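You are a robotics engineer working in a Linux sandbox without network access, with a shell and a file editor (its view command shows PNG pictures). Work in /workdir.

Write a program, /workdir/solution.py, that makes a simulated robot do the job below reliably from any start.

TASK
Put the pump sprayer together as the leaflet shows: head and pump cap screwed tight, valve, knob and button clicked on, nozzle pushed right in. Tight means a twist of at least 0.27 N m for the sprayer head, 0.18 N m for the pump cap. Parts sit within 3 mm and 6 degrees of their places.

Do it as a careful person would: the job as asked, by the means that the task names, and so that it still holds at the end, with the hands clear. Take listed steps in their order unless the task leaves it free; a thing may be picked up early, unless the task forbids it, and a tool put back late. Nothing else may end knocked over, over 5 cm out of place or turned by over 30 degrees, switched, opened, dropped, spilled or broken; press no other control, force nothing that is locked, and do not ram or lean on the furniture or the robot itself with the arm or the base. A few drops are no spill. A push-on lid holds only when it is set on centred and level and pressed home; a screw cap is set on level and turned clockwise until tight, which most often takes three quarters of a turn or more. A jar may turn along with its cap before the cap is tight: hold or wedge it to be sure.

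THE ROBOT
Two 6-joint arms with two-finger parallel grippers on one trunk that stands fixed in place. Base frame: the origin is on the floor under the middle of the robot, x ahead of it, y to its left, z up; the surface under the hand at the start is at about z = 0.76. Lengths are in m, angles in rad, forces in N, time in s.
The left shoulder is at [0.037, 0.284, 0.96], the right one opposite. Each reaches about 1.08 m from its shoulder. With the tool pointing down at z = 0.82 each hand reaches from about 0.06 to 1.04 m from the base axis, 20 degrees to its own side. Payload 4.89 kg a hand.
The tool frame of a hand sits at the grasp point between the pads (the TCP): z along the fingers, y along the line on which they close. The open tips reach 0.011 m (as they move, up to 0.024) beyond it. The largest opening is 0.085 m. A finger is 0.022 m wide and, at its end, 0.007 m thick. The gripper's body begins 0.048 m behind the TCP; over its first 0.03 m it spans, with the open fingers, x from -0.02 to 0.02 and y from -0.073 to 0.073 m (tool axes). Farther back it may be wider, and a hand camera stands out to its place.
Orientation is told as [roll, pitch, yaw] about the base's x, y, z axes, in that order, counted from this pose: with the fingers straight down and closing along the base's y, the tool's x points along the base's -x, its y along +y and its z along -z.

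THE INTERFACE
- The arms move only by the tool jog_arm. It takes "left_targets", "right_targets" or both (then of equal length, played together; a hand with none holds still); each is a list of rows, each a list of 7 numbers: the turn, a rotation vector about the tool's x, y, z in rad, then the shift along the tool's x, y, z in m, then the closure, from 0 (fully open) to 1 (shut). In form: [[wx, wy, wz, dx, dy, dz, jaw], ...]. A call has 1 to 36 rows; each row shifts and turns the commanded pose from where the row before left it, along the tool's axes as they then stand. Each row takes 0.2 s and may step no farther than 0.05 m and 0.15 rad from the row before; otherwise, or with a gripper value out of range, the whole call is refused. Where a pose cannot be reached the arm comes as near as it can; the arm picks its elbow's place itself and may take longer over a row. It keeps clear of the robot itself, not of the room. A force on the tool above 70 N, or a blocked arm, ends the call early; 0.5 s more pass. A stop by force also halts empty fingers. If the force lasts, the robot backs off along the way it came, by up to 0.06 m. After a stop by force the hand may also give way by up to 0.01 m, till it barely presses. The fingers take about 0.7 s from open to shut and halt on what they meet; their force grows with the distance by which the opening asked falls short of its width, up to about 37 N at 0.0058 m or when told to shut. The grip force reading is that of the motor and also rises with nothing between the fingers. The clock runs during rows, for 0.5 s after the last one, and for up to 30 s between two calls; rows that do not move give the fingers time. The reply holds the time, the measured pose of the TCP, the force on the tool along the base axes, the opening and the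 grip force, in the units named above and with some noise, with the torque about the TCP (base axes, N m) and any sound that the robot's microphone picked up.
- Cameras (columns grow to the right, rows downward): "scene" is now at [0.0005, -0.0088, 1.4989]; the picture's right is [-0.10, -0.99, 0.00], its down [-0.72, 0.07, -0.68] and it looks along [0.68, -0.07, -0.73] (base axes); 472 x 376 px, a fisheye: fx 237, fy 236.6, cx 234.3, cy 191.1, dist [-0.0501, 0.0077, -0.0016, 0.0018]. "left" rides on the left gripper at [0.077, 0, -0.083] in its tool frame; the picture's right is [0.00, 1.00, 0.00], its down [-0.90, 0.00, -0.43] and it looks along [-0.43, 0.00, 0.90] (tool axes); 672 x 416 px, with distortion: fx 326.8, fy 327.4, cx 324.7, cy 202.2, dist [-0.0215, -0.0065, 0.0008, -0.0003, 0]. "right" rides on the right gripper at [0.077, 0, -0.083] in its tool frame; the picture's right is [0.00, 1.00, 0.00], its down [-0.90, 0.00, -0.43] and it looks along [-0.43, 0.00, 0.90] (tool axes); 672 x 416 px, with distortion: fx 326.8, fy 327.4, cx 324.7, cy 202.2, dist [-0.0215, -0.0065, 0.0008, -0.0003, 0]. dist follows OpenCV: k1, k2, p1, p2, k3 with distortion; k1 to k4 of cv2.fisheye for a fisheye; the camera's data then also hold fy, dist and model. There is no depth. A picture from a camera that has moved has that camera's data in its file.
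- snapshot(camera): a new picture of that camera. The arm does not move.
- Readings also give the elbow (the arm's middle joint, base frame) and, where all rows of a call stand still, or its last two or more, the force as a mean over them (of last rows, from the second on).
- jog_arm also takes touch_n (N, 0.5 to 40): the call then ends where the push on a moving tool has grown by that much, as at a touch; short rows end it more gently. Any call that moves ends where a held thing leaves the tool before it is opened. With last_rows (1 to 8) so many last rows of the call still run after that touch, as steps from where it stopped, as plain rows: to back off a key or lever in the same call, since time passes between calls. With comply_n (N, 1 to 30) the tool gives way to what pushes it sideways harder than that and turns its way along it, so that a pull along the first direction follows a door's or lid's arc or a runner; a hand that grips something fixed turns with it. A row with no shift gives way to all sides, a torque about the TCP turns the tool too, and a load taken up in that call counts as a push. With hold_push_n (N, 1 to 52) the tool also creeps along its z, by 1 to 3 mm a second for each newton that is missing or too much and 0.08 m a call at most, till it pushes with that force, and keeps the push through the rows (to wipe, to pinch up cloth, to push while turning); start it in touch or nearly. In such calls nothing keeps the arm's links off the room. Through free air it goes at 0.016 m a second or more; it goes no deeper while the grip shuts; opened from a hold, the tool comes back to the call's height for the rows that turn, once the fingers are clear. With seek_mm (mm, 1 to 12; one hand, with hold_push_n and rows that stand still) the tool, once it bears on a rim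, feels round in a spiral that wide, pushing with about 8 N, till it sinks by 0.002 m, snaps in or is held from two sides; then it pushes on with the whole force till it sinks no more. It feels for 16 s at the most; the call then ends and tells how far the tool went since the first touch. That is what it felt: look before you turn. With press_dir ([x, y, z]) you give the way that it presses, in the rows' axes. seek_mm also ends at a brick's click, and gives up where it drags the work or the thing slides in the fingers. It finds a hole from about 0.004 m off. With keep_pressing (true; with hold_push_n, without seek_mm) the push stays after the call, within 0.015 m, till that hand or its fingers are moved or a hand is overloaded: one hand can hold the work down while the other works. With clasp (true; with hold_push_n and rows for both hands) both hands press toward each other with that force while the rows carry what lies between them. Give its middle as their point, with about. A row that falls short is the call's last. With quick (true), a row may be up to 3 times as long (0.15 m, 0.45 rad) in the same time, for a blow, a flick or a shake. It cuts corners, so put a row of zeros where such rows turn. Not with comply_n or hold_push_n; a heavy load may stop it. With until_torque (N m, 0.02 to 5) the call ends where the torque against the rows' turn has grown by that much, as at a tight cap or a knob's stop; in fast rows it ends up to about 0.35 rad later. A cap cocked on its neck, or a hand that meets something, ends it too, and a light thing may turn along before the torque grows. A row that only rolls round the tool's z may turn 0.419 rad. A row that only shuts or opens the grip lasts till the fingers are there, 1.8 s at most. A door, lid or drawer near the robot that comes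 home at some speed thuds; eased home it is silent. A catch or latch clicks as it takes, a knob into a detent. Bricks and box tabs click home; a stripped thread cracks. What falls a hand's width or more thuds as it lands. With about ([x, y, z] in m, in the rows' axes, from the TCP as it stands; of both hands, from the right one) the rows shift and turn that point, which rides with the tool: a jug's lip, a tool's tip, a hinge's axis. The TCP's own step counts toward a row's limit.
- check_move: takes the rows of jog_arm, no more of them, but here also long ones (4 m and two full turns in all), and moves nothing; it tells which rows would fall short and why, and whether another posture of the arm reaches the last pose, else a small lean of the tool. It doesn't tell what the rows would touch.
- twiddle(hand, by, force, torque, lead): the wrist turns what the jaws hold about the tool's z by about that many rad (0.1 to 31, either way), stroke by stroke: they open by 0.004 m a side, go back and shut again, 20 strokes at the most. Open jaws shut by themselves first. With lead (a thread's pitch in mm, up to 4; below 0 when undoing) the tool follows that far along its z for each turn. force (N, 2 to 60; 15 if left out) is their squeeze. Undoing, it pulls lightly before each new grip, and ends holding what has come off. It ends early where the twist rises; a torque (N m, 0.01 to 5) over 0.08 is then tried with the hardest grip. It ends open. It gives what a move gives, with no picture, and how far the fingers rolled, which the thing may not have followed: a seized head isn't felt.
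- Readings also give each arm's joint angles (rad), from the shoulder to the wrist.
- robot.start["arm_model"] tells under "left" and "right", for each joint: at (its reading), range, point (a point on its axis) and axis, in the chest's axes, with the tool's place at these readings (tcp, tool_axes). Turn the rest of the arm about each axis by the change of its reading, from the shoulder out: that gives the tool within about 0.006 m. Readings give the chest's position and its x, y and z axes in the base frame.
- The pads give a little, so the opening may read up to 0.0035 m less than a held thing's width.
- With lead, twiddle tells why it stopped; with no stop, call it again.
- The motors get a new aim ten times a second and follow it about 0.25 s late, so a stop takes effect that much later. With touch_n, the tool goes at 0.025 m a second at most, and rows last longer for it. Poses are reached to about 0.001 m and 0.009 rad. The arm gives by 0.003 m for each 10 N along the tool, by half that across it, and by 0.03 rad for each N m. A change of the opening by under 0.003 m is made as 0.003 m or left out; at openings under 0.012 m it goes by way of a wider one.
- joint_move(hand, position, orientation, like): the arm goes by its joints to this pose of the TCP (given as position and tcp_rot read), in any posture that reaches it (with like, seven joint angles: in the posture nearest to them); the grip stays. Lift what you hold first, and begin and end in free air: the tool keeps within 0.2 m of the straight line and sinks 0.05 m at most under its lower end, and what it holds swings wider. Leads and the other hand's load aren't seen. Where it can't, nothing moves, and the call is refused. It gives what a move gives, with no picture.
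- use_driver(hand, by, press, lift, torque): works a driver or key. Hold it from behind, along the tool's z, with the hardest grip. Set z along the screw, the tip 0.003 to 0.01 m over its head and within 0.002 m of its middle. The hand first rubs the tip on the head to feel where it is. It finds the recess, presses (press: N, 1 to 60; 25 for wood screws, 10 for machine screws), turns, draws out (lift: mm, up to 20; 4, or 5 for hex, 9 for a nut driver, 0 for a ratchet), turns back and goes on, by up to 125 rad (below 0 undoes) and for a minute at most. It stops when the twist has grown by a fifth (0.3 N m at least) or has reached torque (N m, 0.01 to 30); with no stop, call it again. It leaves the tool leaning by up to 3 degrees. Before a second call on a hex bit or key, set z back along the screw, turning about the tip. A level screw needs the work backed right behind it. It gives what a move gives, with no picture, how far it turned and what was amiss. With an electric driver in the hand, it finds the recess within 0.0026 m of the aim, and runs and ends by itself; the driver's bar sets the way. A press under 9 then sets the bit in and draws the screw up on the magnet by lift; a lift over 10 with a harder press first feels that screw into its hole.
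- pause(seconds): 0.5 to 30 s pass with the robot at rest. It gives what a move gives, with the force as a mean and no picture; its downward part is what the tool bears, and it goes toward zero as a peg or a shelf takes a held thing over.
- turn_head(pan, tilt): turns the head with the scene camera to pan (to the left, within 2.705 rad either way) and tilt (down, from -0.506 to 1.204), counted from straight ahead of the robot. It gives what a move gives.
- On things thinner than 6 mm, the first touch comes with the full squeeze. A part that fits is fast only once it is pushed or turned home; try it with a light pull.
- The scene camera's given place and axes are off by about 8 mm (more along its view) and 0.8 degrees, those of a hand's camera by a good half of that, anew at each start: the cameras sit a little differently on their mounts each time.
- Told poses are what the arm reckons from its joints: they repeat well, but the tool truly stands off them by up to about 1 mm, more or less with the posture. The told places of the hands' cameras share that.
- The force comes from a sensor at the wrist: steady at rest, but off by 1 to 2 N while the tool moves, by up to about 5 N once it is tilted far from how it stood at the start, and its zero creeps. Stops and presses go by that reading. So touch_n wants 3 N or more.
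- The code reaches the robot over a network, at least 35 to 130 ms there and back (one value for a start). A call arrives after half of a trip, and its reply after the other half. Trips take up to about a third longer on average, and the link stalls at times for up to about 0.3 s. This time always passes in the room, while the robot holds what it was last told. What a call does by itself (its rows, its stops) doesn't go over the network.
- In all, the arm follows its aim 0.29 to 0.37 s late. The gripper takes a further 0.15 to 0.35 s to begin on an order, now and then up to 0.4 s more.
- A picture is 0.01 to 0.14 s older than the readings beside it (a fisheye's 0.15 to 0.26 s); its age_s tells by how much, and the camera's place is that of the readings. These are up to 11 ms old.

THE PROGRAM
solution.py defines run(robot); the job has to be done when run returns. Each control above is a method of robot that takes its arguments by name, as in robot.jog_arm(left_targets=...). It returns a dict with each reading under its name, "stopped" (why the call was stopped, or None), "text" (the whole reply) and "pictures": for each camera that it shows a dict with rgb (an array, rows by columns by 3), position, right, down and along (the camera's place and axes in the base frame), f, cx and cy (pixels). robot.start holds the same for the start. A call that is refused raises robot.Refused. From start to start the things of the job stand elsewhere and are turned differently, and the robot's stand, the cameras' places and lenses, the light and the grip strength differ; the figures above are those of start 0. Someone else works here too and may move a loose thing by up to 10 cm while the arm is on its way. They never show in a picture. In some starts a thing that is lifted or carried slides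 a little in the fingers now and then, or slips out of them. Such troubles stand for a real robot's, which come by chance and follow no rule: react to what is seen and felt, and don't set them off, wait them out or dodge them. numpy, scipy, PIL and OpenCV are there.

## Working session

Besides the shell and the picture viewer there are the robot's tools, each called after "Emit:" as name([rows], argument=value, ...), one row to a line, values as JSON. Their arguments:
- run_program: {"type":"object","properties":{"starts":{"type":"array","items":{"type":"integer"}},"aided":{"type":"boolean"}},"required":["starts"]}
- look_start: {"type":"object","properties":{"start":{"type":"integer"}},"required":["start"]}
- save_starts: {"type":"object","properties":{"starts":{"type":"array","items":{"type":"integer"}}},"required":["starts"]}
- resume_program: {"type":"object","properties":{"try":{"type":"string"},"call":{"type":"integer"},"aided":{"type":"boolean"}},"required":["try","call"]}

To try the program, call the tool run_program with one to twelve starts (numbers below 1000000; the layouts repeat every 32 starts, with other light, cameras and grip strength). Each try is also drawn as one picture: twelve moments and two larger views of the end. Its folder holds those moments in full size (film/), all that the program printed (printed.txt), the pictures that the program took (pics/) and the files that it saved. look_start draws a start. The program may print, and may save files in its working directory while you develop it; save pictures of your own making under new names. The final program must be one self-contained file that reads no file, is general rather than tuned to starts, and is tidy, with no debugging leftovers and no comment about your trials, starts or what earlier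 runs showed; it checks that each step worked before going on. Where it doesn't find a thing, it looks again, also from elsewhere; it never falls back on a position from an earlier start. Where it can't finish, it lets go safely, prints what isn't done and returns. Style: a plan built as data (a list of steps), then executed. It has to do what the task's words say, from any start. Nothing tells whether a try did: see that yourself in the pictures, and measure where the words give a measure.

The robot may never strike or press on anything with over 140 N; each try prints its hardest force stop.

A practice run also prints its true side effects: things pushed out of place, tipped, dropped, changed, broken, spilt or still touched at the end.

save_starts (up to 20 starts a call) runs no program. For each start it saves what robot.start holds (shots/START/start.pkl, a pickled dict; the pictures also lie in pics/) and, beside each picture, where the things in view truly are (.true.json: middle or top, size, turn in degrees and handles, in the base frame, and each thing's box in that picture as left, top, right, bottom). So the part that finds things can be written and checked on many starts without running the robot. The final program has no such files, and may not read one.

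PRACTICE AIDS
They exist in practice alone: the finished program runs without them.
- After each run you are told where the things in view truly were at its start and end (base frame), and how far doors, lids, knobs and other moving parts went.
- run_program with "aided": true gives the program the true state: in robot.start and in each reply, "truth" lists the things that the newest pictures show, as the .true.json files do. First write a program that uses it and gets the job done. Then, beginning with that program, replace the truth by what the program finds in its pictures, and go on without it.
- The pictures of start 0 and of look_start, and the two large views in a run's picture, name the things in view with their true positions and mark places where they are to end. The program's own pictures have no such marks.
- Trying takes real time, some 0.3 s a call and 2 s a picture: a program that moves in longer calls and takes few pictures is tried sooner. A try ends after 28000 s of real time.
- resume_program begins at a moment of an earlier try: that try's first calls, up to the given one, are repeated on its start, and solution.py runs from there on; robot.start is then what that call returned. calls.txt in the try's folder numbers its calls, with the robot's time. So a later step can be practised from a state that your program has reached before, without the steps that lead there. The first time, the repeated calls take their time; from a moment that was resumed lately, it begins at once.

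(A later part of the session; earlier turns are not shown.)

```bash
cd /workdir; cat src/f_grasp.py src/g_find.py
```

```text
from e_bench import *


# ---------------------------------------------------------------- choosing how to hold a part

UPRIGHT, ON_SIDE = (0, 0, 0), (0, QUARTER, 0)
LEAST_PLAY = 6 * MM  # by which the fingers must open to let go


@dataclass(frozen=True)
class Zone:
    """A stretch along a part's z that the pads may close on, in mm. A flat one is gripped across one way only."""
    low: float
    high: float
    width: float
    y: float = 0
    across: float = None
    cost: float = 0


@dataclass(frozen=True, eq=False)
class Part:
    """A part of the sprayer. Heights are in m and count from its seat, along the seat's z."""
    name: str
    shape: Shape
    colour: str
    zones: tuple
    host: str                   # the thing that takes it
    seat: np.ndarray            # its place in the host's frame
    entry: float                # the height at which it first meets the sprayer
    catch: float = 0            # the height at which it stays when it is only set on
    shorts: tuple = (0,)        # heights at which it may be let go of, the best first
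    rests: tuple = (ON_SIDE,)   # the turns with which it can be laid on the board
    stand: np.ndarray = None    # the holder on the board in which it comes
    over: str = None            # a thing that it is threaded over
    start_yaw: float = None     # for a part that is not round: how it is best turned when it is set on


@dataclass
class Goal:
    """The poses to which a part may be brought: it comes from `way`, for `entry` at least, and stops `shorts` before."""
    poses: np.ndarray
    way: np.ndarray
    entry: float
    shorts: tuple


@dataclass
class Grasp:
    """A way to pick a part up: the tool's pose on it, the openings, and the way points in and out."""
    hand: str
    tool: np.ndarray
    width: float
    opening: float
    before: np.ndarray
    after: list


@functools.cache
def pad_points(gap_mm):
    """Points on the edges of the fingers' last joints."""
    fingers = gripper(gap_mm)[0]
    return fingers.surface(*fingers.creases(6 * MM)[:2])


def finger_room(shape, tools, gap, most=6 * MM):
    points = pad_points(round(gap / MM))
    return np.concatenate([shape.distance((points @ some[:, :3, :3].transpose(0, 2, 1) + some[:, None, :3, 3]).reshape(-1, 3),
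                                          most).reshape(len(some), -1).min(1)
                           for some in np.array_split(tools, 1 + len(tools) // 200)]) if len(tools) else np.zeros(0)


@functools.cache
def holds(zone):
    """Tool poses on a zone, closing along the part's y, and how poor the pads' purchase is in each."""
    poses, costs = [], []
    line = np.linspace(-0.5, 0.5, 40) * (zone.high - zone.low)
    for slant, side, depth in itertools.product(np.radians(np.arange(0, 136, 15)), (-9, -6, -3, 0, 3, 6, 9),
                                                (0, 2, 4, 6, 8.5, 11, 15, 20)):
        aside, deep = side + line * math.sin(slant), depth + line * math.cos(slant)
        covered = np.mean(np.clip(np.minimum(11 - np.abs(aside), deep) / 2.5, 0, 1)) * (zone.high - zone.low)
        if covered > min(7, 0.45 * (zone.high - zone.low)) and (slant or not side):
            axes = turn(Y * slant) @ DOWN
            spot = np.array([side * MM, 0, tip_of(zone.width * MM) - depth * MM])
            poses.append(frame(axes, Z * (zone.low + zone.high) / 2 * MM - axes @ spot))
            costs.append(zone.cost + 8 / min(covered, 16) + 0.02 * abs(side) + 0.002 * (depth - 10) ** 2)
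    return np.array(poses), np.array(costs)


def grips(part, pose):
    """The ways to hold the part as it lies, zone by zone: (tool poses in the part's frame, their costs, width)."""
    flat = math.atan2(pose[2, 1], pose[2, 0])
    for zone in part.zones:
        poses, costs = holds(zone)
        angles = flat + np.radians(np.arange(0, 360, 15)) if zone.across is None else zone.across + np.array([0, math.pi])
        own = (place(y=zone.y) @ spun(angles)[:, None] @ poses).reshape(-1, 4, 4)
        tools = pose @ own
        slant, lean = np.arccos(-own[:, 2, 2]), np.arccos(np.clip(-tools[:, 2, 2], -1, 1))
        costs = np.tile(costs, len(angles)) + 0.25 * slant ** 2 + 0.8 * lean ** 2 + 4 * tools[:, 2, 1] ** 2
        keep = (lean < 1.25) & (np.abs(tools[:, 2, 1]) < 0.55)
        yield own[keep], costs[keep], zone.width * MM


def scoops(part, pose):
    """As grips(), but closing on a small part from any side: good enough to lay it elsewhere."""
    points, middle = apply(pose, part.shape.hull), apply(pose, part.shape.middle)
    for yaw, roll in itertools.product(np.radians(np.arange(0, 180, 15)), (0, -0.25, 0.25)):
        axes = turn(Z * yaw) @ turn(X * roll)
        across = (points - middle) @ axes[:, 1]
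        width, choices = round(np.ptp(across), 3), list(itertools.product(np.arange(-0.9, 1, 0.3), (-5, 0, 5), (3, 5, 8)))
        tools = [frame(axes @ turn(Y * lean) @ DOWN, middle) @ place(side, (across.min() + across.max()) / 2 / MM, depth)
                 for lean, side, depth in choices]
        costs = [lean ** 2 + 4 * roll ** 2 + 0.03 * abs(side) + 1 / depth + 60 * width for lean, side, depth in choices]
        yield inverse(pose) @ np.array(tools) @ frame(origin=-Z * tip_of(width)), np.array(costs), width


class Planner:
    """Finds grasps that are free where the part lies and where it is to go."""

    def __init__(self, bench, part, ways=grips):
        self.bench, self.part, self.ways = bench, part, ways
        self.things = Shape(bench.obstacles((part.name,)))
        self.spaces = functools.cache(lambda hand, gap: bench.space(hand, gap, (part.name,), np.zeros((0, 3)), True))

    def room(self, hand, gap, tools):
        return self.spaces(hand, round(gap, 4)).room(np.array(tools))

    def candidates(self, pose):
        """(cost, tool pose in the part's frame, width, opening) of the grips with room for the fingers."""
        found = []
        for own, costs, width in self.ways(self.part, pose):
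            room = finger_room(self.things, pose @ own, width)
            keep = room > 0.8 * MM
            keep[keep] = finger_room(self.part.shape, own[keep], width + 2 * MM) > 0.2 * MM
            own, costs, room = own[keep], costs[keep], room[keep]
            for play, price in ((0.018, 0), (0.012, 0.15), (0.007, 0.6)):
                left = np.minimum(room, finger_room(self.things, pose @ own, width + play))
                found += [(cost + price + 0.9 * MM / free, grip, width, width + play)
                          for cost, grip, free in zip(costs, own, left) if free > 0.8 * MM]
        return sorted(found, key=lambda entry: entry[0])

    def placing(self, hand, held, width, goal):
        """The best of the goal's poses for a part so held, and how short of it the hand must stop; or None."""
        angles, spare, _ = self.bench.robot.arms[hand].posture(goal.poses @ held)
        usable = (spare > 0.15) & ((goal.poses @ held)[:, 2, 2] < 0.3)
        poses, angles = goal.poses[usable], angles[usable]
        for short in goal.shorts:
            tools = frame(origin=goal.way * short) @ poses @ held
            room = np.minimum(*(finger_room(self.things, tools, width + play) for play in (0, LEAST_PLAY)))
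            costs = 0.6 * angles[:, 2] ** 2 + 0.1 * angles[:, 3] ** 2 + 0.3 * angles[:, 1] + 2 * MM / np.maximum(room, 1e-6)
            for i in [i for i in np.argsort(costs) if room[i] > 0.4 * MM][:5]:
                above = [shifted(tools[i], goal.way * (goal.entry - short + 0.03) * k) for k in (0.15, 0.5, 1)]
                if self.room(hand, width + LEAST_PLAY, [tools[i], tools[i] @ place(z=-30)] + above).min() > 0.4 * MM:
                    return poses[i], short
        return None

    def way_in(self, hand, tool, opening):
        """A pose from which the open fingers come straight onto the part, or None."""
        arm, body = self.bench.robot.arms[hand], Shape(self.part.shape.at(self.bench.bodies[self.part.name].pose))
        for way in (-tool[:3, 2], Z, unit(Z - tool[:3, 2])):
            tools = arm.between(tool, shifted(tool, 0.05 * way), 0.006)
            if self.room(hand, opening, tools).min() > 0.8 * MM and finger_room(body, tools, opening).min() > 1.5 * MM:
                return tools[-1]
        return None

    def way_out(self, hand, tool, width):
        """Way points that take the part clear of all round it, or None."""
        arm, pose = self.bench.robot.arms[hand], self.bench.bodies[self.part.name].pose
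        load = apply(inverse(tool) @ pose, self.part.shape.skin(6 * MM))
        first, raised = (self.things.distance(apply(tool, load) + Z * up, 0.01) for up in (0, 2 * MM))
        outside = np.minimum(first, raised) > -0.5 * MM
        load, need = load[outside], np.minimum(first[outside], 1.5 * MM) - 0.7 * MM
        along = unit(pose[:3, 2] * (1, 1, 0) + 1e-6 * X)
        draws = [turn(Z * k * QUARTER) @ along * length for length in (0.03, 0.06, 0.09, 0.12, 0.16) for k in range(4)]
        for shifts in [[0.045 * Z]] + [[0.005 * Z, draw + 0.005 * Z, draw + 0.045 * Z] for draw in draws]:
            stops = [shifted(tool, shift) for shift in shifts]
            tools = np.vstack([arm.between(a, b, 0.005) for a, b in zip([tool] + stops, stops)])
            high = np.array([shifted(stops[-1], Z * height) for height in np.arange(0, 0.1, 0.008)])
            if (all(np.all(self.things.distance(apply(t, load), 0.003) > need) for t in (*high, *tools))
                    and self.room(hand, width, tools[::2]).min() > 0.5 * MM):
                return stops
        return None

    def options(self, pose, whim):
        """(cost, hand, tool pose in the part's frame, width, opening) of the grips that an arm can reach."""
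        candidates = [(cost, grip @ flip, *gaps) for cost, grip, *gaps in self.candidates(pose)
                      for flip in spun((0, math.pi))]
        for hand in HANDS if candidates else ():
            angles, spare, _ = self.bench.robot.arms[hand].posture(pose @ np.array([c[1] for c in candidates]))
            bias = -0.6 * SIDE[hand] * pose[1, 3] + whim * self.bench.random.random()
            liked = unit(self.bench.random.normal(size=3))
            for (cost, grip, *gaps), angle, left in zip(candidates, angles, spare):
                if left > 0.12:
                    yield cost + bias + 0.03 * angle[3] ** 2 + 0.05 / left + whim * liked @ grip[:3, 2], hand, grip, *gaps

    def choose(self, goal, whim=0.0):
        """The cheapest grasp with which the part can be brought to the goal, or None; a whim varies the choice."""
        pose, placings = self.bench.bodies[self.part.name].pose, {}
        queue = sorted((cost, k, False, rest) for k, (cost, *rest) in enumerate(self.options(pose, whim)))[:4000]
        while queue:
            cost, k, priced, (hand, grip, width, opening) = heapq.heappop(queue)
            tool, telling = pose @ grip, grip[2] if self.part.start_yaw is None else grip[:3].ravel()
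            key = (hand, width, *np.round([*telling, math.hypot(*grip[:2, 3])], 4))
            if (priced or key not in placings) and any(self.room(hand, gap, [tool])[0] < 0.8 * MM for gap in (opening, width)):
                continue
            if key not in placings:
                placings[key] = self.placing(hand, grip, width, goal)
            if priced:
                before = self.way_in(hand, tool, opening)
                after = self.way_out(hand, tool, width) if before is not None else None
                if after:
                    self.cost, self.short = cost, placings[key][1]  #DEV
                    return Grasp(hand, tool, width, opening, before, after)
            elif placings[key]:
                drop = placings[key][1] - goal.shorts[0]
                heapq.heappush(queue, (cost + 20 * drop, k, True, (hand, grip, width, opening)))
        return None


PARTS = {part.name: part for part in (
    Part('head', HEAD, 'blue', (Zone(16, 39, 53.6), Zone(0, 15.8, 58.6, cost=0.1), Zone(-20, 10, 16.8, -71.3, 0, 0.5),
                                Zone(20.5, 36.6, 20, -48, QUARTER, 0.8)),
         'tank', place(z=129.1), 16.3 * MM, 7.5 * MM, (7.5 * MM,), ((-0.43, 0, 0), ON_SIDE, (0, -QUARTER, 0)),
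         start_yaw=math.radians(-10)),
    Part('nozzle', NOZZLE, 'yellow', (Zone(0, 29.7, 16), Zone(8, 22, 16), Zone(17, 29.7, 16)),
         'head', SPOUT @ place(z=55.7), 26 * MM, 0, (0, 10 * MM), stand=NOZZLE_PLACE),
    Part('knob', KNOB, 'red', (Zone(15, 25, 42),), 'rod', place(z=123), 12 * MM, 2 * MM, rests=(UPRIGHT, ON_SIDE)),
    Part('button', BUTTON, 'yellow', (Zone(0, 13.2, 19),),
         'head', PIN @ place(z=38), 7 * MM, 3.3 * MM, (0, 3 * MM), (UPRIGHT, ON_SIDE)),
    Part('valve', VALVE, 'red', (Zone(0, 11, 15.8),), 'tank', BOSS @ place(z=117.4), 8.2 * MM, 6.5 * MM, (0, 3 * MM)),
    Part('cap', CAP, 'black', (Zone(0, 23.8, 42.6),),
         'head', place(z=43.5), 57 * MM, 6.2 * MM, (6.2 * MM,), (UPRIGHT, ON_SIDE), over='rod'),
    Part('barrel', BARREL, 'grey', (Zone(-9.5, 0, 32), Zone(-34, -11, 24.2), Zone(-55, -33, 24.2, cost=0.4)),
         'head', place(z=60.5), 168.5 * MM, 0, tuple(np.array([0, 6, 12, 20, 28, 38, 48]) * MM)),
    Part('rod', ROD, None, (Zone(112, 135, 7.8),), 'barrel', place(z=-95), 95 * MM, stand=ROD_PLACE))}
from f_grasp import *


def note(*words): pass  #DEV


# ---------------------------------------------------------------- keeping track of the parts

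SURE, FAIR = 0.55, 0.45  # the share of its outline that must show for a part to be found, and to be still there
SIDE_VIEWS = (0.8, 1.05, 1.3)


class Finder(Bench):
    """Finds the parts: on the bench, in a hand and on the sprayer."""

    def __init__(self, robot):
        super().__init__(robot)
        self.mounted = set()

    def seat_of(self, part):
        return self.bodies[part.host].pose @ part.seat

    def offset_of(self, part, seat=None):
        """How a part stands to its seat: its height above it, how far it is off its axis, and its tilt."""
        pose = inverse(self.seat_of(part) if seat is None else seat) @ self.pose_of(part.name)
        return pose[2, 3], math.hypot(*pose[:2, 3]), math.acos(np.clip(pose[2, 2], -1, 1))

    def is_on(self, part):
        """Whether the part is on its seat, though perhaps not yet home."""
        if part.name not in self.bodies or self.bodies[part.name].hand:
            return False
        height, aside, tilt = self.offset_of(part)
        return -5 * MM < height < max(part.catch, part.shorts[-1]) + 3 * MM and aside < 4 * MM and tilt < 0.15

    def visible_points(self, name):
        """Points on a part, without those that lie inside something else."""
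        points = apply(self.pose_of(name), scattered(self.bodies[name].shape.hull, 60))
        outside = Shape(self.obstacles((name,))).distance(points) > -MM
        return points[outside] if outside.sum() > 3 else points

    def nearer_hand(self, name):
        return 'left' if self.pose_of(name)[1, 3] > self.bodies['tank'].pose[1, 3] else 'right'

    def look_at(self, hand, points, name, tilts, views=()):
        """These views and two more of the points, which belong to the named thing."""
        views, distances = list(views), np.array([0.16, 0.2, 0.25]) + 0.4 * np.ptp(points, axis=0).max()
        for _ in range(2):
            view = self.observe(hand, points, (name,), views, tilts, distances)
            views += [view] if view else []
        return views

    def refit(self, views, name, trials, reaches=(8, 4, 3, 2, 2), hosts=(), **options):
        """Fit a part, with the things it is to meet, from each (pose, doubt, bonus); keep the best and return its match."""
        bodies, results = [self.bodies[n] for n in (name, *hosts)], []
        starts = [aligned(host.pose, Z) for host in bodies[1:]]
        for pose, spread, bonus in trials:
            for body, start in zip(bodies, [pose] + starts):
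                body.pose = start
            free = [(bodies[0], spread)] + [(host, doubt((0.004, 0.004, 0.02), MM)) for host in bodies[1:]]
            match = fit(views, free, self.known(name, *hosts), reaches, **options)[0]
            results.append((match.share + bonus, match, [body.pose for body in bodies]))
        note('  refit', name, len(views), ' '.join('%.2f/%d' % (r[1].share, r[1].count) for r in results))  #DEV
        _, match, poses = max(results, key=lambda result: result[0])
        for body, pose in zip(bodies, poses):
            body.pose = pose
        return match

    def loose_doubt(self, name):
        body = self.bodies[name]
        return doubt(0.3, 0.01, -body.pose[:3, :3] @ body.shape.middle)

    def settle(self, views, name):
        """Fit a loose part, taking a stubby one to rest flat on the board or the table if the pictures allow that."""
        body = self.bodies[name]
        match = self.refit(views, name, [(body.pose, self.loose_doubt(name), 0)])
        axis = body.pose[:3, 2]
        flat = max((Z, -Z, unit(axis * (1, 1, 0))), key=lambda direction: direction @ axis)
        pose = aligned(body.pose, flat, body.shape.middle)
        sink = min(self.levels() - apply(pose, body.shape.hull)[:, 2].min(), key=abs)
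        if body.shape.length < STUBBY and flat @ axis > 0.96 and abs(sink) < 3 * MM:
            resting = doubt((0.004, 0.004, 0.3), (5 * MM, 5 * MM, 0.4 * MM))
            match = self.refit(views, name, [(shifted(pose, sink * Z), resting, 0.05), (body.pose, doubt(0.02, MM), 0)],
                               (4, 3, 2, 2))
        return match

    def levels(self):
        return self.bodies['board'].pose[2, 3] - np.array([0, 8 * MM])

    def take_stock(self, views, reach=(0.24, 0.5), again=()):
        """Check in pictures of the whole bench that the loose parts lie where they did, and search for the others."""
        board = self.bodies['board'].pose
        loose = [part for part in PARTS.values() if part.name not in self.mounted]
        for part in loose:
            if part.name not in self.bodies and part.stand is not None:
                self.bodies[part.name] = Body(part.shape, board @ part.stand, part.colour)
                if self.refit(views, part.name, [(board @ part.stand, doubt(0.03, MM), 0)], (3, 2, 2)).share < FAIR:
                    del self.bodies[part.name]
            elif part.name in self.bodies:
                trial = (self.bodies[part.name].pose, doubt(0.05, 2 * MM), 0)
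                match = self.refit(views, part.name, [trial], (4, 3, 2))
                if match.share < FAIR and (match.count > 30 or part.name in again):
                    del self.bodies[part.name]
        for part in loose:
            if part.name not in self.bodies:
                self.search_for(part, views, board[:2, 3] - (0.2, reach[1]), board[:2, 3] + reach, self.levels())

    def search_for(self, part, views, low, high, rests):
        body, match = search(views, part.shape, part.colour or 'black', self.known(part.name), low, high, rests, self.random)
        note(' search', part.name, '%.2f/%d' % (match.share, match.count), body and body.pose[:3, 2:].T)  #DEV
        if match.share > SURE:
            self.bodies[part.name] = replace(body, colour=part.colour)

    def find(self, part):
        """Look for a part whose place is in doubt: on the sprayer if it was near that, then on and round the board."""
        tank = self.bodies['tank'].pose[:3, 3]
        if part.name in self.bodies:
            away = self.pose_of(part.name)[:3, 3] - tank
            if away[2] > 0.08 and math.hypot(*away[:2]) < 0.12 and self.find_on_sprayer(part):
                return
        self.bodies.pop(part.name, None)
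        views = self.scan(SURVEY)
        self.take_stock(views)
        if part.name not in self.bodies:
            self.take_stock(views + self.scan(WIDER_SURVEY), (0.4, 0.6))
        if part.name not in self.bodies:
            raise Trouble(f'the {part.name} is nowhere to be seen')

    def find_on_sprayer(self, part):
        """Look whether a part is on its seat or has come to lie near it."""
        body, seat = self.bodies[part.name], self.seat_of(part)
        own = seat @ frame(aligned(inverse(seat) @ body.pose, Z)[:3, :3])
        body.pose = own @ frame(origin=Z * part.catch)
        views = [view for hand in HANDS for view in self.look_at(hand, self.visible_points(part.name), part.name, SIDE_VIEWS)]
        heights = np.unique([0, part.catch, *part.shorts, min(part.entry, 0.05)])
        spread = doubt(0.1, (1.5 * MM, 1.5 * MM, 5 * MM), axes=seat[:3, :3])
        match = self.refit(views, part.name, [(own @ frame(origin=Z * h), spread, 0) for h in heights], slack=0.4 * MM)
        if match.share < SURE:
            del self.bodies[part.name]
            tank = self.bodies['tank'].pose[:3, 3]
            self.search_for(part, views, tank[:2] - 0.11, tank[:2] + 0.11, tank[2] + np.arange(0.1, 0.21, 0.01))
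        return part.name in self.bodies

    def look_closely(self, part):
        """Measure where a loose part lies. Returns the pictures."""
        name, hand = part.name, self.nearer_hand(part.name)
        self.park(OTHER[hand])
        views, body = self.look_at(hand, self.visible_points(name), name, (0.25, 0.5, 0.75)), self.bodies[name]
        if body.shape.length < STUBBY:
            self.refit(views, name, [(body.pose, self.loose_doubt(name), 0)])
            trials = [(pose, doubt(0.3, 0.01), 0.02 * pose[2, 2]) for pose in variants(body.shape, body.pose)]
            self.refit(views, name, [(body.pose, doubt(0.3, 0.01), 0.04 + 0.02 * body.pose[2, 2])] + trials, (8, 4, 3, 2))
        if self.settle(views, name).share < FAIR:
            raise Trouble(f'the {name} is not where it was')
        note(' lies', name, body.pose[:3, 3] * 1e3, 'tilt %.1f' % math.degrees(math.acos(min(1, body.pose[2, 2]))))  #DEV
        return views

    def held_trials(self, name):
        """First poses for a held part: it may be where it was gripped, or have slid between the pads."""
        pose = self.bodies[name].pose
        lever = pose[:3, 3] - (0, 0, 0.012)
        return [(pose, doubt((0.015, 0.03, 0.015), (MM, 0.6 * MM, MM), lever), 0.04),
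                (pose, doubt((0.05, 0.3, 0.05), (6 * MM, 1.5 * MM, 6 * MM), lever), 0)]

    def see_in_hand(self, name):
        """Look at a held part with that hand's camera, and tell whether it is there."""
        body = self.bodies[name]
        views, pose, trials = [self.robot.picture(body.hand)], body.pose, self.held_trials(name)
        match = self.refit(views, name, trials)
        if match.share < SURE + 0.1:
            down = -self.robot.tool(body.hand)[2, :3] * (1, 0, 1)
            slides = [shifted(frame(turn(Y * pitch), Z * 0.012) @ shifted(pose, -Z * 0.012), down * slide)
                      for pitch in (0, -0.3, 0.3) for slide in (0, 5 * MM, 10 * MM, 16 * MM)]
            match = self.refit(views, name, [(body.pose, trials[0][1], 0.08)] + [(s, trials[1][1], 0) for s in slides],
                               (14, 8, 4, 3, 2))
        note(' in hand', name, difference(body.pose, pose) * 1e3)  #DEV
        return match.share > FAIR or match.count < 15

    def inspect(self, part):
        """Look at a part that has been put on the sprayer. Returns how high above its seat it stands."""
        body, seat, points = self.bodies[part.name], self.seat_of(part), self.visible_points(part.name)
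        views = self.look_at(self.nearer_hand(part.name), points, part.name, SIDE_VIEWS)
        own = seat @ frame(aligned(inverse(seat) @ body.pose, Z)[:3, :3])
        spread = doubt((0.03, 0.03, 0.1), (MM, MM, 4 * MM), axes=seat[:3, :3])
        trials = [(own @ frame(origin=Z * height), spread, 0) for height in {0, part.catch}]
        match = self.refit(views, part.name, trials, hosts=(part.host,), slack=0.3 * MM, focus=points.mean(0))
        note(' inspect', part.name, np.array(self.offset_of(part)) * (1e3, 1e3, 57.3))  #DEV
        if match.share < FAIR or not self.is_on(part):
            raise Trouble(f'the {part.name} is not on its seat')
        return self.offset_of(part)[0]
```

```bash
cd /workdir; cat src/h_hand.py src/i_job.py; cat dev/hook.py
```

```text
from g_find import *


# ---------------------------------------------------------------- handling the parts

ALL_ROUND = spun(np.radians(np.arange(0, 360, 15)))


class Handler(Finder):
    """Picks the parts up, lays them down and sets them on the sprayer."""

    def __init__(self, robot):
        super().__init__(robot)
        self.whim = 0.0  # grows with each failure, so that another grasp is tried

    def seatings(self, part):
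        """The goals that lead onto a part's seat, the best first."""
        seat = self.seat_of(part)
        turns = [ALL_ROUND] if part.start_yaw is None else [spun([part.start_yaw]), ALL_ROUND[[-4, -3, -2, 0, 1, 2]], ALL_ROUND]
        return [Goal(seat @ some, seat[:3, 2], part.entry, part.shorts) for some in turns]

    def resting_places(self, part):
        """Goals on the free stretches of the board, one for each way in which the part can rest."""
        board, here = self.bodies['board'].pose, self.pose_of(part.name)[:2, 3]
        things = Shape([s for body in self.known(part.name) if not body.hand for s in body.shape.at(body.pose)])
        spots = np.array(list(itertools.product(np.arange(-0.08, 0.09, 0.02), np.arange(-0.32, 0.33, 0.02), [0])))
        for rest in part.rests:
            poses = []
            for turned in ALL_ROUND[::3] @ frame(turn(rest)):
                points = apply(turned, part.shape.hull)
                shift = -np.r_[apply(turned, part.shape.middle)[:2], points[:, 2].min()]
                points = spots[:, None] + scattered(points, 30) + shift
                free = things.distance(apply(board, points.reshape(-1, 3)), 0.06).reshape(len(spots), -1).min(1)
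                inside = (np.array([0.125, 0.38]) - np.abs(points[..., :2])).min((1, 2))
                worth = np.minimum(free, 1.5 * inside) - 0.04 * np.linalg.norm(apply(board, spots)[:, :2] - here, axis=1)
                poses += [board @ shifted(turned, spots[k] + shift) for k in np.argsort(-worth)[:2] if free[k] > 0.012]
            rolls = ALL_ROUND if part.start_yaw is None else ALL_ROUND[:1]
            if poses:
                yield Goal((np.array(poses)[:, None] @ rolls).reshape(-1, 4, 4), Z, 0.02, (MM,))

    def plan_grasp(self, part, goals, ways=grips):
        planner = Planner(self, part, ways)
        grasp = next(filter(None, (planner.choose(goal, self.whim) for goal in goals)), None)
        if grasp: note(' grasp', part.name, grasp.hand, 'w %.0f+%.0f slant %.0f cost %.2f short %.0f' % (grasp.width * 1e3, (grasp.opening - grasp.width) * 1e3, math.degrees(math.acos(np.clip(-grasp.tool[:3, 2] @ self.bodies[part.name].pose[:3, 2], -1, 1))), planner.cost, planner.short * 1e3), len(grasp.after))  #DEV
        return grasp

    def plan_placing(self, part, goals):
        body, planner = self.bodies[part.name], Planner(self, part)
        placings = (planner.placing(body.hand, inverse(body.pose), self.robot.gap(body.hand), goal) for goal in goals)
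        return next(filter(None, placings), None)

    def fetch(self, part):
        """Get a part into a hand so that it can be put on, laying it or its neighbours elsewhere first if need be."""
        for _ in range(4):
            views = self.look_closely(part)
            grasp = self.plan_grasp(part, self.seatings(part))
            if grasp:
                self.pick(part, grasp, views)
                if not self.is_well_held(part):
                    raise Trouble(f'the {part.name} has slipped in the fingers')
                return
            self.rearrange(part, views)
        raise Trouble(f'the {part.name} cannot be gripped so that it could be put on')

    def rearrange(self, part, views):
        """Lay a part that is awkward to grip in a better place, or else one that is in the way of the fingers."""
        points = self.visible_points(part.name)
        gaps = {name: Shape(body.shape.at(body.pose)).distance(points, 0.06).min() for name, body in self.bodies.items()
                if name in PARTS and name not in self.mounted}
        for other in [part] + [PARTS[name] for name in sorted(gaps, key=gaps.get) if name != part.name and gaps[name] < 0.05]:
            seen = views if other is part else self.look_closely(other)
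            grasp = self.plan_grasp(other, self.resting_places(other))
            if not grasp and other.shape.length < STUBBY:
                grasp = self.plan_grasp(other, self.resting_places(other), scoops)
            if grasp:
                self.pick(other, grasp, seen)
                return self.lay_down(other)
        raise Trouble(f'there is no room to grip the {part.name}')

    def pick(self, part, grasp, views):
        robot, body, hand = self.robot, self.bodies[part.name], grasp.hand
        planned = body.pose
        robot.order_gap(hand, grasp.opening)
        self.travel(hand, grasp.before)
        view = robot.picture(hand)
        match = self.refit([view], part.name, [(planned, doubt(0.02, 1.5 * MM), 0)], (6, 4, 2))
        if match.share < 0.4 and match.count > 15 or np.linalg.norm(body.pose[:3, 3] - planned[:3, 3]) > 4 * MM:
            raise Trouble(f'the {part.name} has moved')
        self.refit([*views, view], part.name, [(planned, doubt(0.01, MM), 0)], (4, 3, 2), slack=0.3 * MM)
        shift = apply(body.pose @ inverse(planned), grasp.tool[:3, 3]) - grasp.tool[:3, 3]
        tool = shifted(grasp.tool, shift)
        stopped = self.move(hand, [shifted(tool, 0.4 * (grasp.before - grasp.tool)[:3, 3]), tool], touch_n=8)
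        if stopped and np.linalg.norm(difference(robot.tool(hand), tool)[3:]) > 2 * MM:
            raise Trouble(f'the fingers met something on the way to the {part.name}')
        robot.open_to(hand, 0)
        note(' gripped', part.name, 'gap %.1f' % (robot.gap(hand) * 1e3), shift * 1e3, difference(robot.tool(hand), tool)[3:] * 1e3, robot.force(hand), stopped)  #DEV
        if not 0.5 * grasp.width < robot.gap(hand) < grasp.width + 3.5 * MM:
            robot.open_to(hand, grasp.opening)
            raise Trouble(f'the fingers did not close on the {part.name}')
        held = inverse(robot.tool(hand)) @ body.pose
        held[1, 3] = (inverse(grasp.tool) @ planned)[1, 3]  # the pads centre what they close on
        body.hand, body.pose = hand, held
        stopped = self.move(hand, [shifted(stop, shift) for stop in grasp.after], touch_n=15)
        if stopped or robot.gap(hand) < 3 * MM:
            raise Trouble(f'the {part.name} did not come up with the hand')

    def is_well_held(self, part):
        gap = self.robot.gap(self.bodies[part.name].hand)
        return min(abs(gap - zone.width * MM) for zone in part.zones) < 3.5 * MM and self.see_in_hand(part.name)

    def release(self, part):
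        """Open the fingers as far as there is room, and take the hand away."""
        robot, body = self.robot, self.bodies[part.name]
        hand, tool, gap = body.hand, robot.tool(body.hand), robot.gap(body.hand)
        things = Shape(self.obstacles())
        play = next((p for p in (0.018, 0.012) if finger_room(things, tool[None], gap + p)[0] > MM), LEAST_PLAY)
        body.hand, body.pose = None, tool @ body.pose
        robot.open_to(hand, gap + play)
        self.back_out(hand)

    def lay_down(self, part):
        """Lay a held part on a free stretch of the board, feeling for it."""
        body = self.bodies[part.name]
        placing = self.plan_placing(part, self.resting_places(part))
        if placing is None:
            placing = self.plan_placing(part, self.any_rest(part))
        if placing is None:
            raise Trouble(f'there is no place to lay the {part.name} down')
        tool = placing[0] @ inverse(body.pose)
        self.travel(body.hand, shifted(tool, 0.05 * Z))
        self.move(body.hand, [shifted(tool, -MM * Z)], touch_n=4)
        self.release(part)

    def any_rest(self, part):
        """Goals on the board for a held part, with the hand pointing straight down however that leaves the part."""
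        held = DOWN @ self.bodies[part.name].pose[:3, :3]
        for goal in self.resting_places(replace(part, rests=(turn_of(held),))):
            yield replace(goal, shorts=(MM, 0.01, 0.02))

    def hover(self, part, seat, height):
        """The tool pose that holds the part so high above the seat."""
        return seat @ frame(origin=Z * height) @ inverse(self.bodies[part.name].pose)

    def measure(self, part, seat):
        """Look at the held part and its seat with both hands' cameras. Returns the seat as it is seen."""
        hand, own = self.bodies[part.name].hand, inverse(self.bodies[part.host].pose) @ seat
        hull = part.shape.hull
        end = scattered(hull[hull[:, 2] < hull[:, 2].min() + 0.015], 20)
        points = np.vstack([apply(self.pose_of(part.name), end), apply(seat @ frame(origin=Z * (part.entry + MM)), end)])
        views = self.look_at(OTHER[hand], points, part.name, SIDE_VIEWS, [self.robot.picture(hand)])
        before = self.bodies[part.name].pose, self.bodies[part.host].pose  #DEV
        match = self.refit(views, part.name, self.held_trials(part.name), (8, 4, 3, 2, 2, 2),
                           list(filter(None, (part.host, part.over))), slack=0.4 * MM, focus=points.mean(0))
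        note(' measure', part.name, difference(self.bodies[part.name].pose, before[0]) * 1e3, difference(self.bodies[part.host].pose, before[1]) * 1e3)  #DEV
        if match.share < FAIR:
            raise Trouble(f'the {part.name} has shifted in the fingers')
        return self.bodies[part.host].pose @ own

    def bring(self, part):
        """Carry a held part to just before its seat and line it up. Returns the seat, and how short of it to stop."""
        hand = self.bodies[part.name].hand
        placing = self.plan_placing(part, self.seatings(part))
        if placing is None:
            raise Trouble(f'the {part.name} cannot be put on as it is held')
        seat, short = placing
        self.travel(hand, self.hover(part, seat, part.entry + 0.03))
        if not self.is_well_held(part):
            raise Trouble(f'the {part.name} has shifted in the fingers')
        for _ in range(3):
            if self.move(hand, [self.hover(part, seat, part.entry + 0.01)], touch_n=5):
                raise Trouble(f'the {part.name} met something before its seat')
            seat = self.measure(part, seat)
            height, aside, tilt = self.offset_of(part, seat)
            if abs(height - part.entry - 0.01) < 4 * MM and aside < 4 * MM and tilt < 0.06:
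                break
        return seat, short

    def set_on(self, part, seat, short):
        """Lower a part that has been lined up onto its seat, feeling for the way in if it meets a rim."""
        robot, hand, way = self.robot, self.bodies[part.name].hand, -seat[:3, 2]
        lean = np.zeros(3)
        if part.over:
            guide = self.bodies[part.over]
            lean = (apply(guide.pose, Z * guide.shape.hull[:, 2].max()) - seat[:3, 3]) * (1, 1, 0)
        goal = max(short, part.catch)
        lowest = goal - 3 * MM if short <= part.catch else short
        stops = [shifted(self.hover(part, seat, height), lean) for height in (part.entry + 3 * MM, (part.entry + goal) / 2)]
        self.move(hand, stops[:1], 0.03, touch_n=5)
        self.move(hand, stops[1:] * bool(part.over) + [self.hover(part, seat, lowest)], touch_n=5)
        for tries in (2, 1, 0):
            height = self.offset_of(part, seat)[0]
            note(' set on', part.name, np.array(self.offset_of(part, seat)) * (1e3, 1e3, 57.3), 'goal %.1f' % (goal * 1e3), robot.force(hand), (robot.reading['stopped'] or '')[:60])  #DEV
            if robot.gap(hand) < 3 * MM:
                raise Trouble(f'the {part.name} has left the fingers')
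            if height < goal + np.clip(0.5 * (part.entry - goal), 1.2 * MM, 3 * MM):
                return
            if tries:
                robot.push(hand, way, 8, seek_mm=3)
                note(' seek', robot.reading['text'][-300:].split('\n')[-1], robot.reading['stopped'])  #DEV
                rest = self.offset_of(part, seat)[0] - lowest
                self.move(hand, [shifted(robot.aims[hand], way * max(rest, 0))], touch_n=5)
        raise Trouble(f'the {part.name} does not go on')

    def draw_back(self, part):
        """Take a held part off its seat, or up from the bench."""
        hand, way, length = self.bodies[part.name].hand, Z, 0.0
        if part.host in self.bodies and part.host in self.mounted | {'tank'}:
            height, aside, _ = self.offset_of(part)
            if aside < 0.02 and -0.02 < height:
                way, length = self.seat_of(part)[:3, 2], part.entry + 0.03 - height
        length = max(length, self.levels()[0] + 0.04 - apply(self.pose_of(part.name), part.shape.hull)[:, 2].min())
        if length > 0:
            self.move(hand, [shifted(self.robot.aims[hand], way * length)], touch_n=15)
from h_hand import *


# ---------------------------------------------------------------- the steps

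ATTEMPTS = 6
HOME = 2 * MM       # a part that stands no higher above its seat is home
GRIP_PUSH = 27      # the push in N that a part bears before it slides between the pads


class Job(Handler):
    """Fastens the parts, and recovers from what goes wrong."""

    def steady(self, hand):
        """Hold the sprayer by the end of its handle, if this hand can get there."""
        robot, opening = self.robot, 0.042
        grip = self.bodies['head'].pose @ place(y=-75, z=8)
        tools = np.array([grip @ frame(level(QUARTER, -lean) @ turn(Z * spin)) @ frame(origin=-Z * tip_of(0.022))
                          for lean in (0, 0.3, 0.6) for spin in (0, math.pi)])
        space = self.space(hand, opening)
        for tool in tools[space.room(tools) > 2 * MM]:
            before = tool @ place(z=-60)
            if space.room(robot.arms[hand].between(before, tool)).min() > 2 * MM and space.route(robot.aims[hand], before):
                robot.order_gap(hand, opening)
                self.travel(hand, before)
                self.steadying = hand
                if self.move(hand, [tool], touch_n=6):
                    raise Trouble('the fingers met something on the way to the handle')
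                robot.open_to(hand, 0)
                note(' steady', hand, robot.gap(hand), robot.force(hand))  #DEV
                return

    def stop_steadying(self):
        hand, self.steadying = self.steadying, None
        if hand:
            self.robot.open_to(hand, 0.042)
            self.back_out(hand)

    def let_go_on_seat(self, part):
        """Release a part that has been set on; it sinks as far as it goes by its weight."""
        body = self.bodies[part.name]
        height = min(self.offset_of(part)[0], part.catch)
        self.release(part)
        seat = self.seat_of(part)
        body.pose = seat @ frame(aligned(inverse(seat) @ body.pose, Z)[:3, :3], Z * max(height, 0))
        self.stop_steadying()

    def push_until_click(self, hand, way, forces):
        """Push harder and harder, and tell whether a click was heard."""
        start = self.robot.tool(hand)[:3, 3]
        for force in forces:
            if self.clicked() or (self.robot.tool(hand)[:3, 3] - start) @ way > 0.01:
                break
            self.robot.push(hand, way, force)
            note(' push %.0f' % force, (self.robot.tool(hand)[:3, 3] - start) * 1e3, self.robot.force(hand), self.robot.sounds)  #DEV
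        return self.clicked()

    def clicked(self):
        return any('snap' in sound or 'click' in sound for sound in self.robot.sounds)

    def press(self, part, force):
        """Press on a part's top with the tips of the shut fingers."""
        robot, pose = self.robot, self.bodies[part.name].pose
        seat, top = self.seat_of(part), part.shape.hull[:, 2].max()
        way, spot, height = -seat[:3, 2], apply(pose, Z * top), self.offset_of(part)[0]
        tools = np.array([frame(seat[:3, :3], spot) @ around @ frame(level(0, lean) @ turn(Z * spin), 2 * MM * Z)
                          @ frame(origin=-Z * tip_of(0))
                          for lean in (0, 0.3, 0.5) for around in ALL_ROUND for spin in (0, math.pi)[:1 + bool(lean)]])
        hand = self.nearer_hand(part.name)
        for hand in hand, OTHER[hand]:
            space = self.space(hand, 0, (part.name,), alone=True)
            room = np.minimum(space.room(tools), space.room(frame(origin=way * (height + 4 * MM)) @ tools))
            angles = robot.arms[hand].posture(tools)[0]
            costs = 6 * (1 - tools[:, :3, 2] @ way) + 0.05 * np.sum(angles[:, 1:] ** 2, 1) + 2 * MM / np.maximum(room, 1e-6)
            if room[costs.argmin()] > 0.5 * MM:
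                break
        else:
            raise Trouble(f'there is no room to press the {part.name}')
        tool = tools[costs.argmin()]
        robot.order_gap(hand, 0)
        self.travel(hand, shifted(tool, -0.03 * way))
        if way[2] > -0.7:
            self.steady(OTHER[hand])
        self.move(hand, [shifted(tool, -3 * MM * way), shifted(tool, (height + 3 * MM) * way)], touch_n=5)
        if way[2] < -0.7 or self.steadying:
            self.push_until_click(hand, way, np.linspace(0, force, 6)[2:])
        self.move(hand, [shifted(tool, -0.03 * way)])
        self.stop_steadying()

    def push_home(self, part, force, clicks=False):
        """Push a part home: in the grip as far as that holds, then with the finger tips."""
        hand = self.bodies[part.name].hand
        if hand:
            way = -self.seat_of(part)[:3, 2]
            if clicks:
                self.push_until_click(hand, way, np.linspace(12, GRIP_PUSH, 4))
            elif self.steadying:
                self.robot.push(hand, way, force)
            self.let_go_on_seat(part)
        if self.inspect(part) > HOME or clicks and not self.clicked():
            self.press(part, force)
            if self.inspect(part) > HOME:
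                raise Trouble(f'the {part.name} is not home')

    def grip_from_above(self, part, hand):
        """Grip a part on the sprayer's axis, with as much turn left in the wrist as can be. Returns the torque's zero."""
        robot, zone = self.robot, part.zones[0]
        axis, pose = self.seat_of(part), self.bodies[part.name].pose
        centred = aligned(shifted(pose, (axis - pose)[:3, 3] * (1, 1, 0)), Z)
        turns = spun((QUARTER, -QUARTER)) if part.start_yaw is not None else ALL_ROUND
        tools = centred @ turns @ frame(DOWN, Z * ((zone.low + 3) * MM + tip_of(zone.width * MM)))
        lefts = [robot.wrist_left(hand, tool) for tool in tools]
        tool = tools[int(np.argmax([left if left < 2 * WRIST_RANGE else -1 for left in lefts]))]
        robot.order_gap(hand, zone.width * MM + 0.018)
        self.park(OTHER[hand])
        self.travel(hand, shifted(tool, 0.045 * Z))
        if self.move(hand, [tool], touch_n=6):
            raise Trouble(f'the fingers met something on the way to the {part.name}')
        zero = self.mean_twist(hand)
        robot.open_to(hand, 0)
        if abs(robot.gap(hand) - zone.width * MM) > 3.5 * MM:
            robot.open_to(hand, zone.width * MM + 0.018)
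            raise Trouble(f'the fingers did not close on the {part.name}')
        self.bodies[part.name].pose = centred
        return zero

    def mean_twist(self, hand):
        twists = [self.robot.twist(hand)]
        self.robot.follow(hand, [self.robot.aims[hand]])
        return np.mean(twists + [self.robot.twist(hand)])

    def turn_part(self, part, hand, angle, pitch, **options):
        """Turn the gripped part clockwise. Returns how far it went, and why it was stopped."""
        robot, body, rows = self.robot, self.bodies[part.name], min(36, math.ceil(angle / 0.09))
        before, sink = robot.tool(hand), pitch / (2 * math.pi)
        steps = np.linspace(0, angle, rows + 1)[1:]
        stopped = robot.follow(hand, [robot.aims[hand] @ frame(turn(Z * a), Z * a * sink * (not options)) for a in steps], **options)
        turned = difference(before, robot.tool(hand))[2]
        body.pose = body.pose @ frame(turn(-Z * turned), -Z * turned * sink)
        return turned, stopped

    def screw_tight(self, part, pitch, turns, torque, least):
        """Screw a part down in long strokes, then in small steps until the twist reaches the torque."""
        robot, hand = self.robot, self.bodies[part.name].hand or 'right'
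        if self.bodies[part.name].hand:
            self.let_go_on_seat(part)
        fresh = self.inspect(part) > 0.7 * part.catch
        run_down, twists = 2 * math.pi * turns - 0.9 if fresh else 0, [0.0]
        tight = lambda: twists[-1] >= torque or len(twists) > 6 and min(twists[-6:]) > 1.2 * least
        for _ in range(10):
            zero = self.grip_from_above(part, hand)
            for _ in range(80):
                left = robot.wrist_left(hand, robot.tool(hand))
                if tight() or left < 0.1:
                    break
                if run_down > 0.1:
                    turned, stopped = self.turn_part(part, hand, min(run_down, left, 2.9), pitch, hold_push_n=5, until_torque=0.17)
                    run_down = 0 if stopped else run_down - turned
                    note(' wind %.0f' % math.degrees(turned), 'z %.1f' % (robot.tool(hand)[2, 3] * 1e3), '%.2f' % (robot.twist(hand) - zero), robot.force(hand), stopped)  #DEV
                else:
                    self.turn_part(part, hand, 0.1 if twists[-1] < 0.11 else 0.035, pitch)
                    twists.append(self.mean_twist(hand) - zero)
            note(' twists', np.round(twists[1:], 2).tolist(), robot.force(hand), robot.sounds)  #DEV
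            robot.open_to(hand, part.zones[0].width * MM + 0.018)
            self.move(hand, [shifted(robot.aims[hand], 0.045 * Z)])
            if tight():
                break
        if self.inspect(part) > HOME or not tight():
            raise Trouble(f'the {part.name} is not screwed tight')

    def recover(self, part):
        """After a trouble: keep the part if it is still well held, else free the hands and find it again."""
        self.whim += 0.25
        for name, body in list(self.bodies.items()):
            if body.hand:
                self.robot.open_to(body.hand, 0)
                if self.robot.gap(body.hand) < 3 * MM:
                    body.hand, body.pose = None, self.pose_of(name)
                    continue
                self.draw_back(PARTS[name])
                self.stop_steadying()
                if (name == part.name and self.whim < 0.6 and self.is_well_held(part)
                        and self.plan_placing(part, self.seatings(part))):
                    return
                self.lay_down(PARTS[name])
        self.clear_hands()
        self.find(part)

    def clear_hands(self):
        self.stop_steadying()
        for hand in HANDS:
            if self.is_free(hand):
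                self.back_out(hand)

    def carry_out(self, step):
        part, self.whim = PARTS[step.part], 0.0
        for attempt in range(ATTEMPTS):
            try:
                if attempt or part.name not in self.bodies:
                    self.recover(part)
                if not self.is_on(part):
                    if not self.bodies[part.name].hand:
                        self.fetch(part)
                    seat, short = self.bring(part)
                    if step.steadied:
                        self.steady(OTHER[self.bodies[part.name].hand])
                    self.robot.sounds.clear()
                    self.set_on(part, seat, short)
                step.fasten(self, part, **step.settings)
                self.mounted.add(part.name)
                return
            except Trouble as trouble:
                print(f'{step.text}: {trouble}')
                note('TROUBLE', part.name, trouble, '|', self.robot.reading['stopped'], self.robot.sounds)  #DEV
        raise Trouble(f'gave up after {ATTEMPTS} attempts')

    def finish(self):
        """Lay down what is still held, and take both hands away."""
        for name, body in list(self.bodies.items()):
            if body.hand:
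                self.draw_back(PARTS[name])
                self.lay_down(PARTS[name])
        self.clear_hands()
        for hand in HANDS:
            self.park(hand)


@dataclass
class Step:
    """One picture of the leaflet: a part is fetched, set on its seat and fastened."""
    text: str
    part: str
    fasten: object
    settings: dict
    steadied: bool = False  # whether the other hand holds the sprayer meanwhile


PLAN = [
    Step('click the valve on', 'valve', Job.push_home, dict(force=52, clicks=True)),
    Step('screw the head tight', 'head', Job.screw_tight, dict(pitch=4 * MM, turns=1.95, torque=0.40, least=0.27)),
    Step('put the barrel in', 'barrel', Job.push_home, dict(force=15)),
    Step('put the rod in', 'rod', Job.push_home, dict(force=15)),
    Step('screw the pump cap tight', 'cap', Job.screw_tight, dict(pitch=3 * MM, turns=2, torque=0.30, least=0.18)),
    Step('click the knob on', 'knob', Job.push_home, dict(force=52, clicks=True)),
    Step('click the button on', 'button', Job.push_home, dict(force=52, clicks=True)),
    Step('push the nozzle right in', 'nozzle', Job.push_home, dict(force=10), steadied=True),
]


def run(robot):
    job, left = Job(Robot(robot)), list(PLAN)
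    try:
        job.take_stock(job.survey())
        for step in PLAN:
            note('=====', step.text, job)  #DEV
            job.carry_out(step)
            left.remove(step)
    except Trouble as trouble:
        print(f'Stopped: {trouble}')
    try:
        job.finish()
    except Trouble as trouble:
        print(f'The hands are not clear: {trouble}')
    print('Not done: ' + '; '.join(step.text for step in left) if left else 'The sprayer is put together.')
# ---- dev hook: log file, record, call limit
import pickle, time, traceback
np.set_printoptions(precision=1, suppress=True, linewidth=250)
class Rec:
    def __init__(s, link, most=1800):
        s._l = link; s.start = link.start; s.Refused = link.Refused; s.n = 0; s.most = most; s.f = open('rec.pkl', 'wb'); s.truth = {}; s.clock = 0
        s.t0 = time.time(); s.dump('start', {}, link.start)
    def dump(s, name, k, r):
        r = dict(r); r['pictures'] = {c: dict(p, rgb=cv2.imencode('.png', np.asarray(p['rgb']))[1]) for c, p in r.get('pictures', {}).items() if name != 'jog_arm'}
        pickle.dump((name, k, r), s.f); s.f.flush()
    def __getattr__(s, name):
        if name.startswith('_'): raise AttributeError(name)
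        def call(**k):
            if s.n > s.most or time.time() - s.t0 > 2400: raise SystemError('too many calls')
            r = getattr(s._l, name)(**k); s.n += 1; s.dump(name, k, r); s.clock = r.get('clock', s.clock)
            for t in r.get('truth', []): s.truth[t['name']] = t
            return r
        return call
LINK = LOG = None
def note(*words):
    if words[0] == '=====':
        job = words[2]; words = words[:2]; link = job.robot.link; job.robot.link = None
        if isinstance(link, Rec): open(f'ck_{link.n}.txt', 'w').write(words[1])
        job.robot.link = link
    print('%4d %4.0f' % (LINK.n, LINK.clock), *words, file=LOG, flush=True)
plain_run = run
def run(robot):
    global LINK, LOG
    LINK, LOG = Rec(robot), open('log.txt', 'w')
    try:
        plain_run(LINK)
    except Exception:
        note(traceback.format_exc()); print(traceback.format_exc()[-400:])
    note('END real %.0f s cpu %.0f' % (time.time() - LINK.t0, time.process_time()))
    for t in LINK.truth.values(): note('TRUTH', t['name'], t.get('centre'), t.get('yaw'), t.get('tilt'))
```

Emit:
run_program(starts=[32], aided=true)

```text
start 32: the program ran to its end; ended at 285 s after 115 calls; force stops 0; side effects: none; picture: runs/025_start32/film.png
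truly, at the start (base frame, m): pump barrel middle [0.651, 0.325, 0.78], turned 88.0 degrees; piston rod middle [0.695, 0.26, 0.835], turned -90.0 degrees; spray nozzle middle [0.584, 0.232, 0.786], turned 180.0 degrees; relief valve middle [0.566, 0.075, 0.776], turned -17.0 degrees; sprayer head middle [0.707, -0.381, 0.794], turned -78.0 degrees; pump cap middle [0.546, -0.234, 0.78], turned 132.0 degrees; pump knob middle [0.516, -0.357, 0.783], turned -155.0 degrees; thumb button middle [0.524, 0.129, 0.775], turned -136.0 degrees; sprayer tank middle [0.68, -0.05, 0.84], turned -90.0 degrees; sprayer leaflet middle [0.937, -0.413, 0.893], turned -93.0 degrees; sprayer board middle [0.635, -0.05, 0.816], turned -90.0 degrees
truly, at the end (base frame, m): pump barrel middle [0.651, 0.325, 0.78], turned 88.0 degrees; piston rod middle [0.695, 0.26, 0.835], turned -90.0 degrees; spray nozzle middle [0.584, 0.232, 0.786], turned 180.0 degrees; relief valve middle [0.64, -0.049, 0.888], turned -179.0 degrees; sprayer head middle [0.679, -0.061, 0.91], turned -98.0 degrees; pump cap middle [0.546, -0.234, 0.78], turned 132.0 degrees; pump knob middle [0.516, -0.357, 0.783], turned -155.0 degrees; thumb button middle [0.524, 0.129, 0.775], turned -136.0 degrees; sprayer tank middle [0.68, -0.05, 0.84], turned -90.0 degrees; sprayer board middle [0.635, -0.05, 0.816], turned -90.0 degrees; microfibre cloth middle [0.928, -0.001, 0.775], its own corners [[0.872, 0.062, 0.768], [0.869, 0.053, 0.774], [0.861, 0.051, 0.78], [0.877, 0.062, 0.785]], 28% lying open; tray middle [0.963, -0.035, 0.772], turned -90.0 degrees; sprayer leaflet middle [0.937, -0.413, 0.893], turned -93.0 degrees; spray head middle [1.077, 0.026, 0.89], turned -178.0 degrees; spray bottle middle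 [1.079, 0.026, 0.853], turned -178.0 degrees
screw the head tight: no free way for the right arm
screw the head tight: no free way for the right arm
screw the head tight: no free way for the right arm
screw the head tight: no free way for the right arm
screw the head tight: no free way for the right arm
screw the head tight: no free way for the right arm
Stopped: gave up after 6 attempts
The hands are not clear: no free way for the right arm
Not done: screw the head tight; put the barrel in; put the rod in; screw the pump cap tight; click the knob on; click the button on; push the nozzle right in
```

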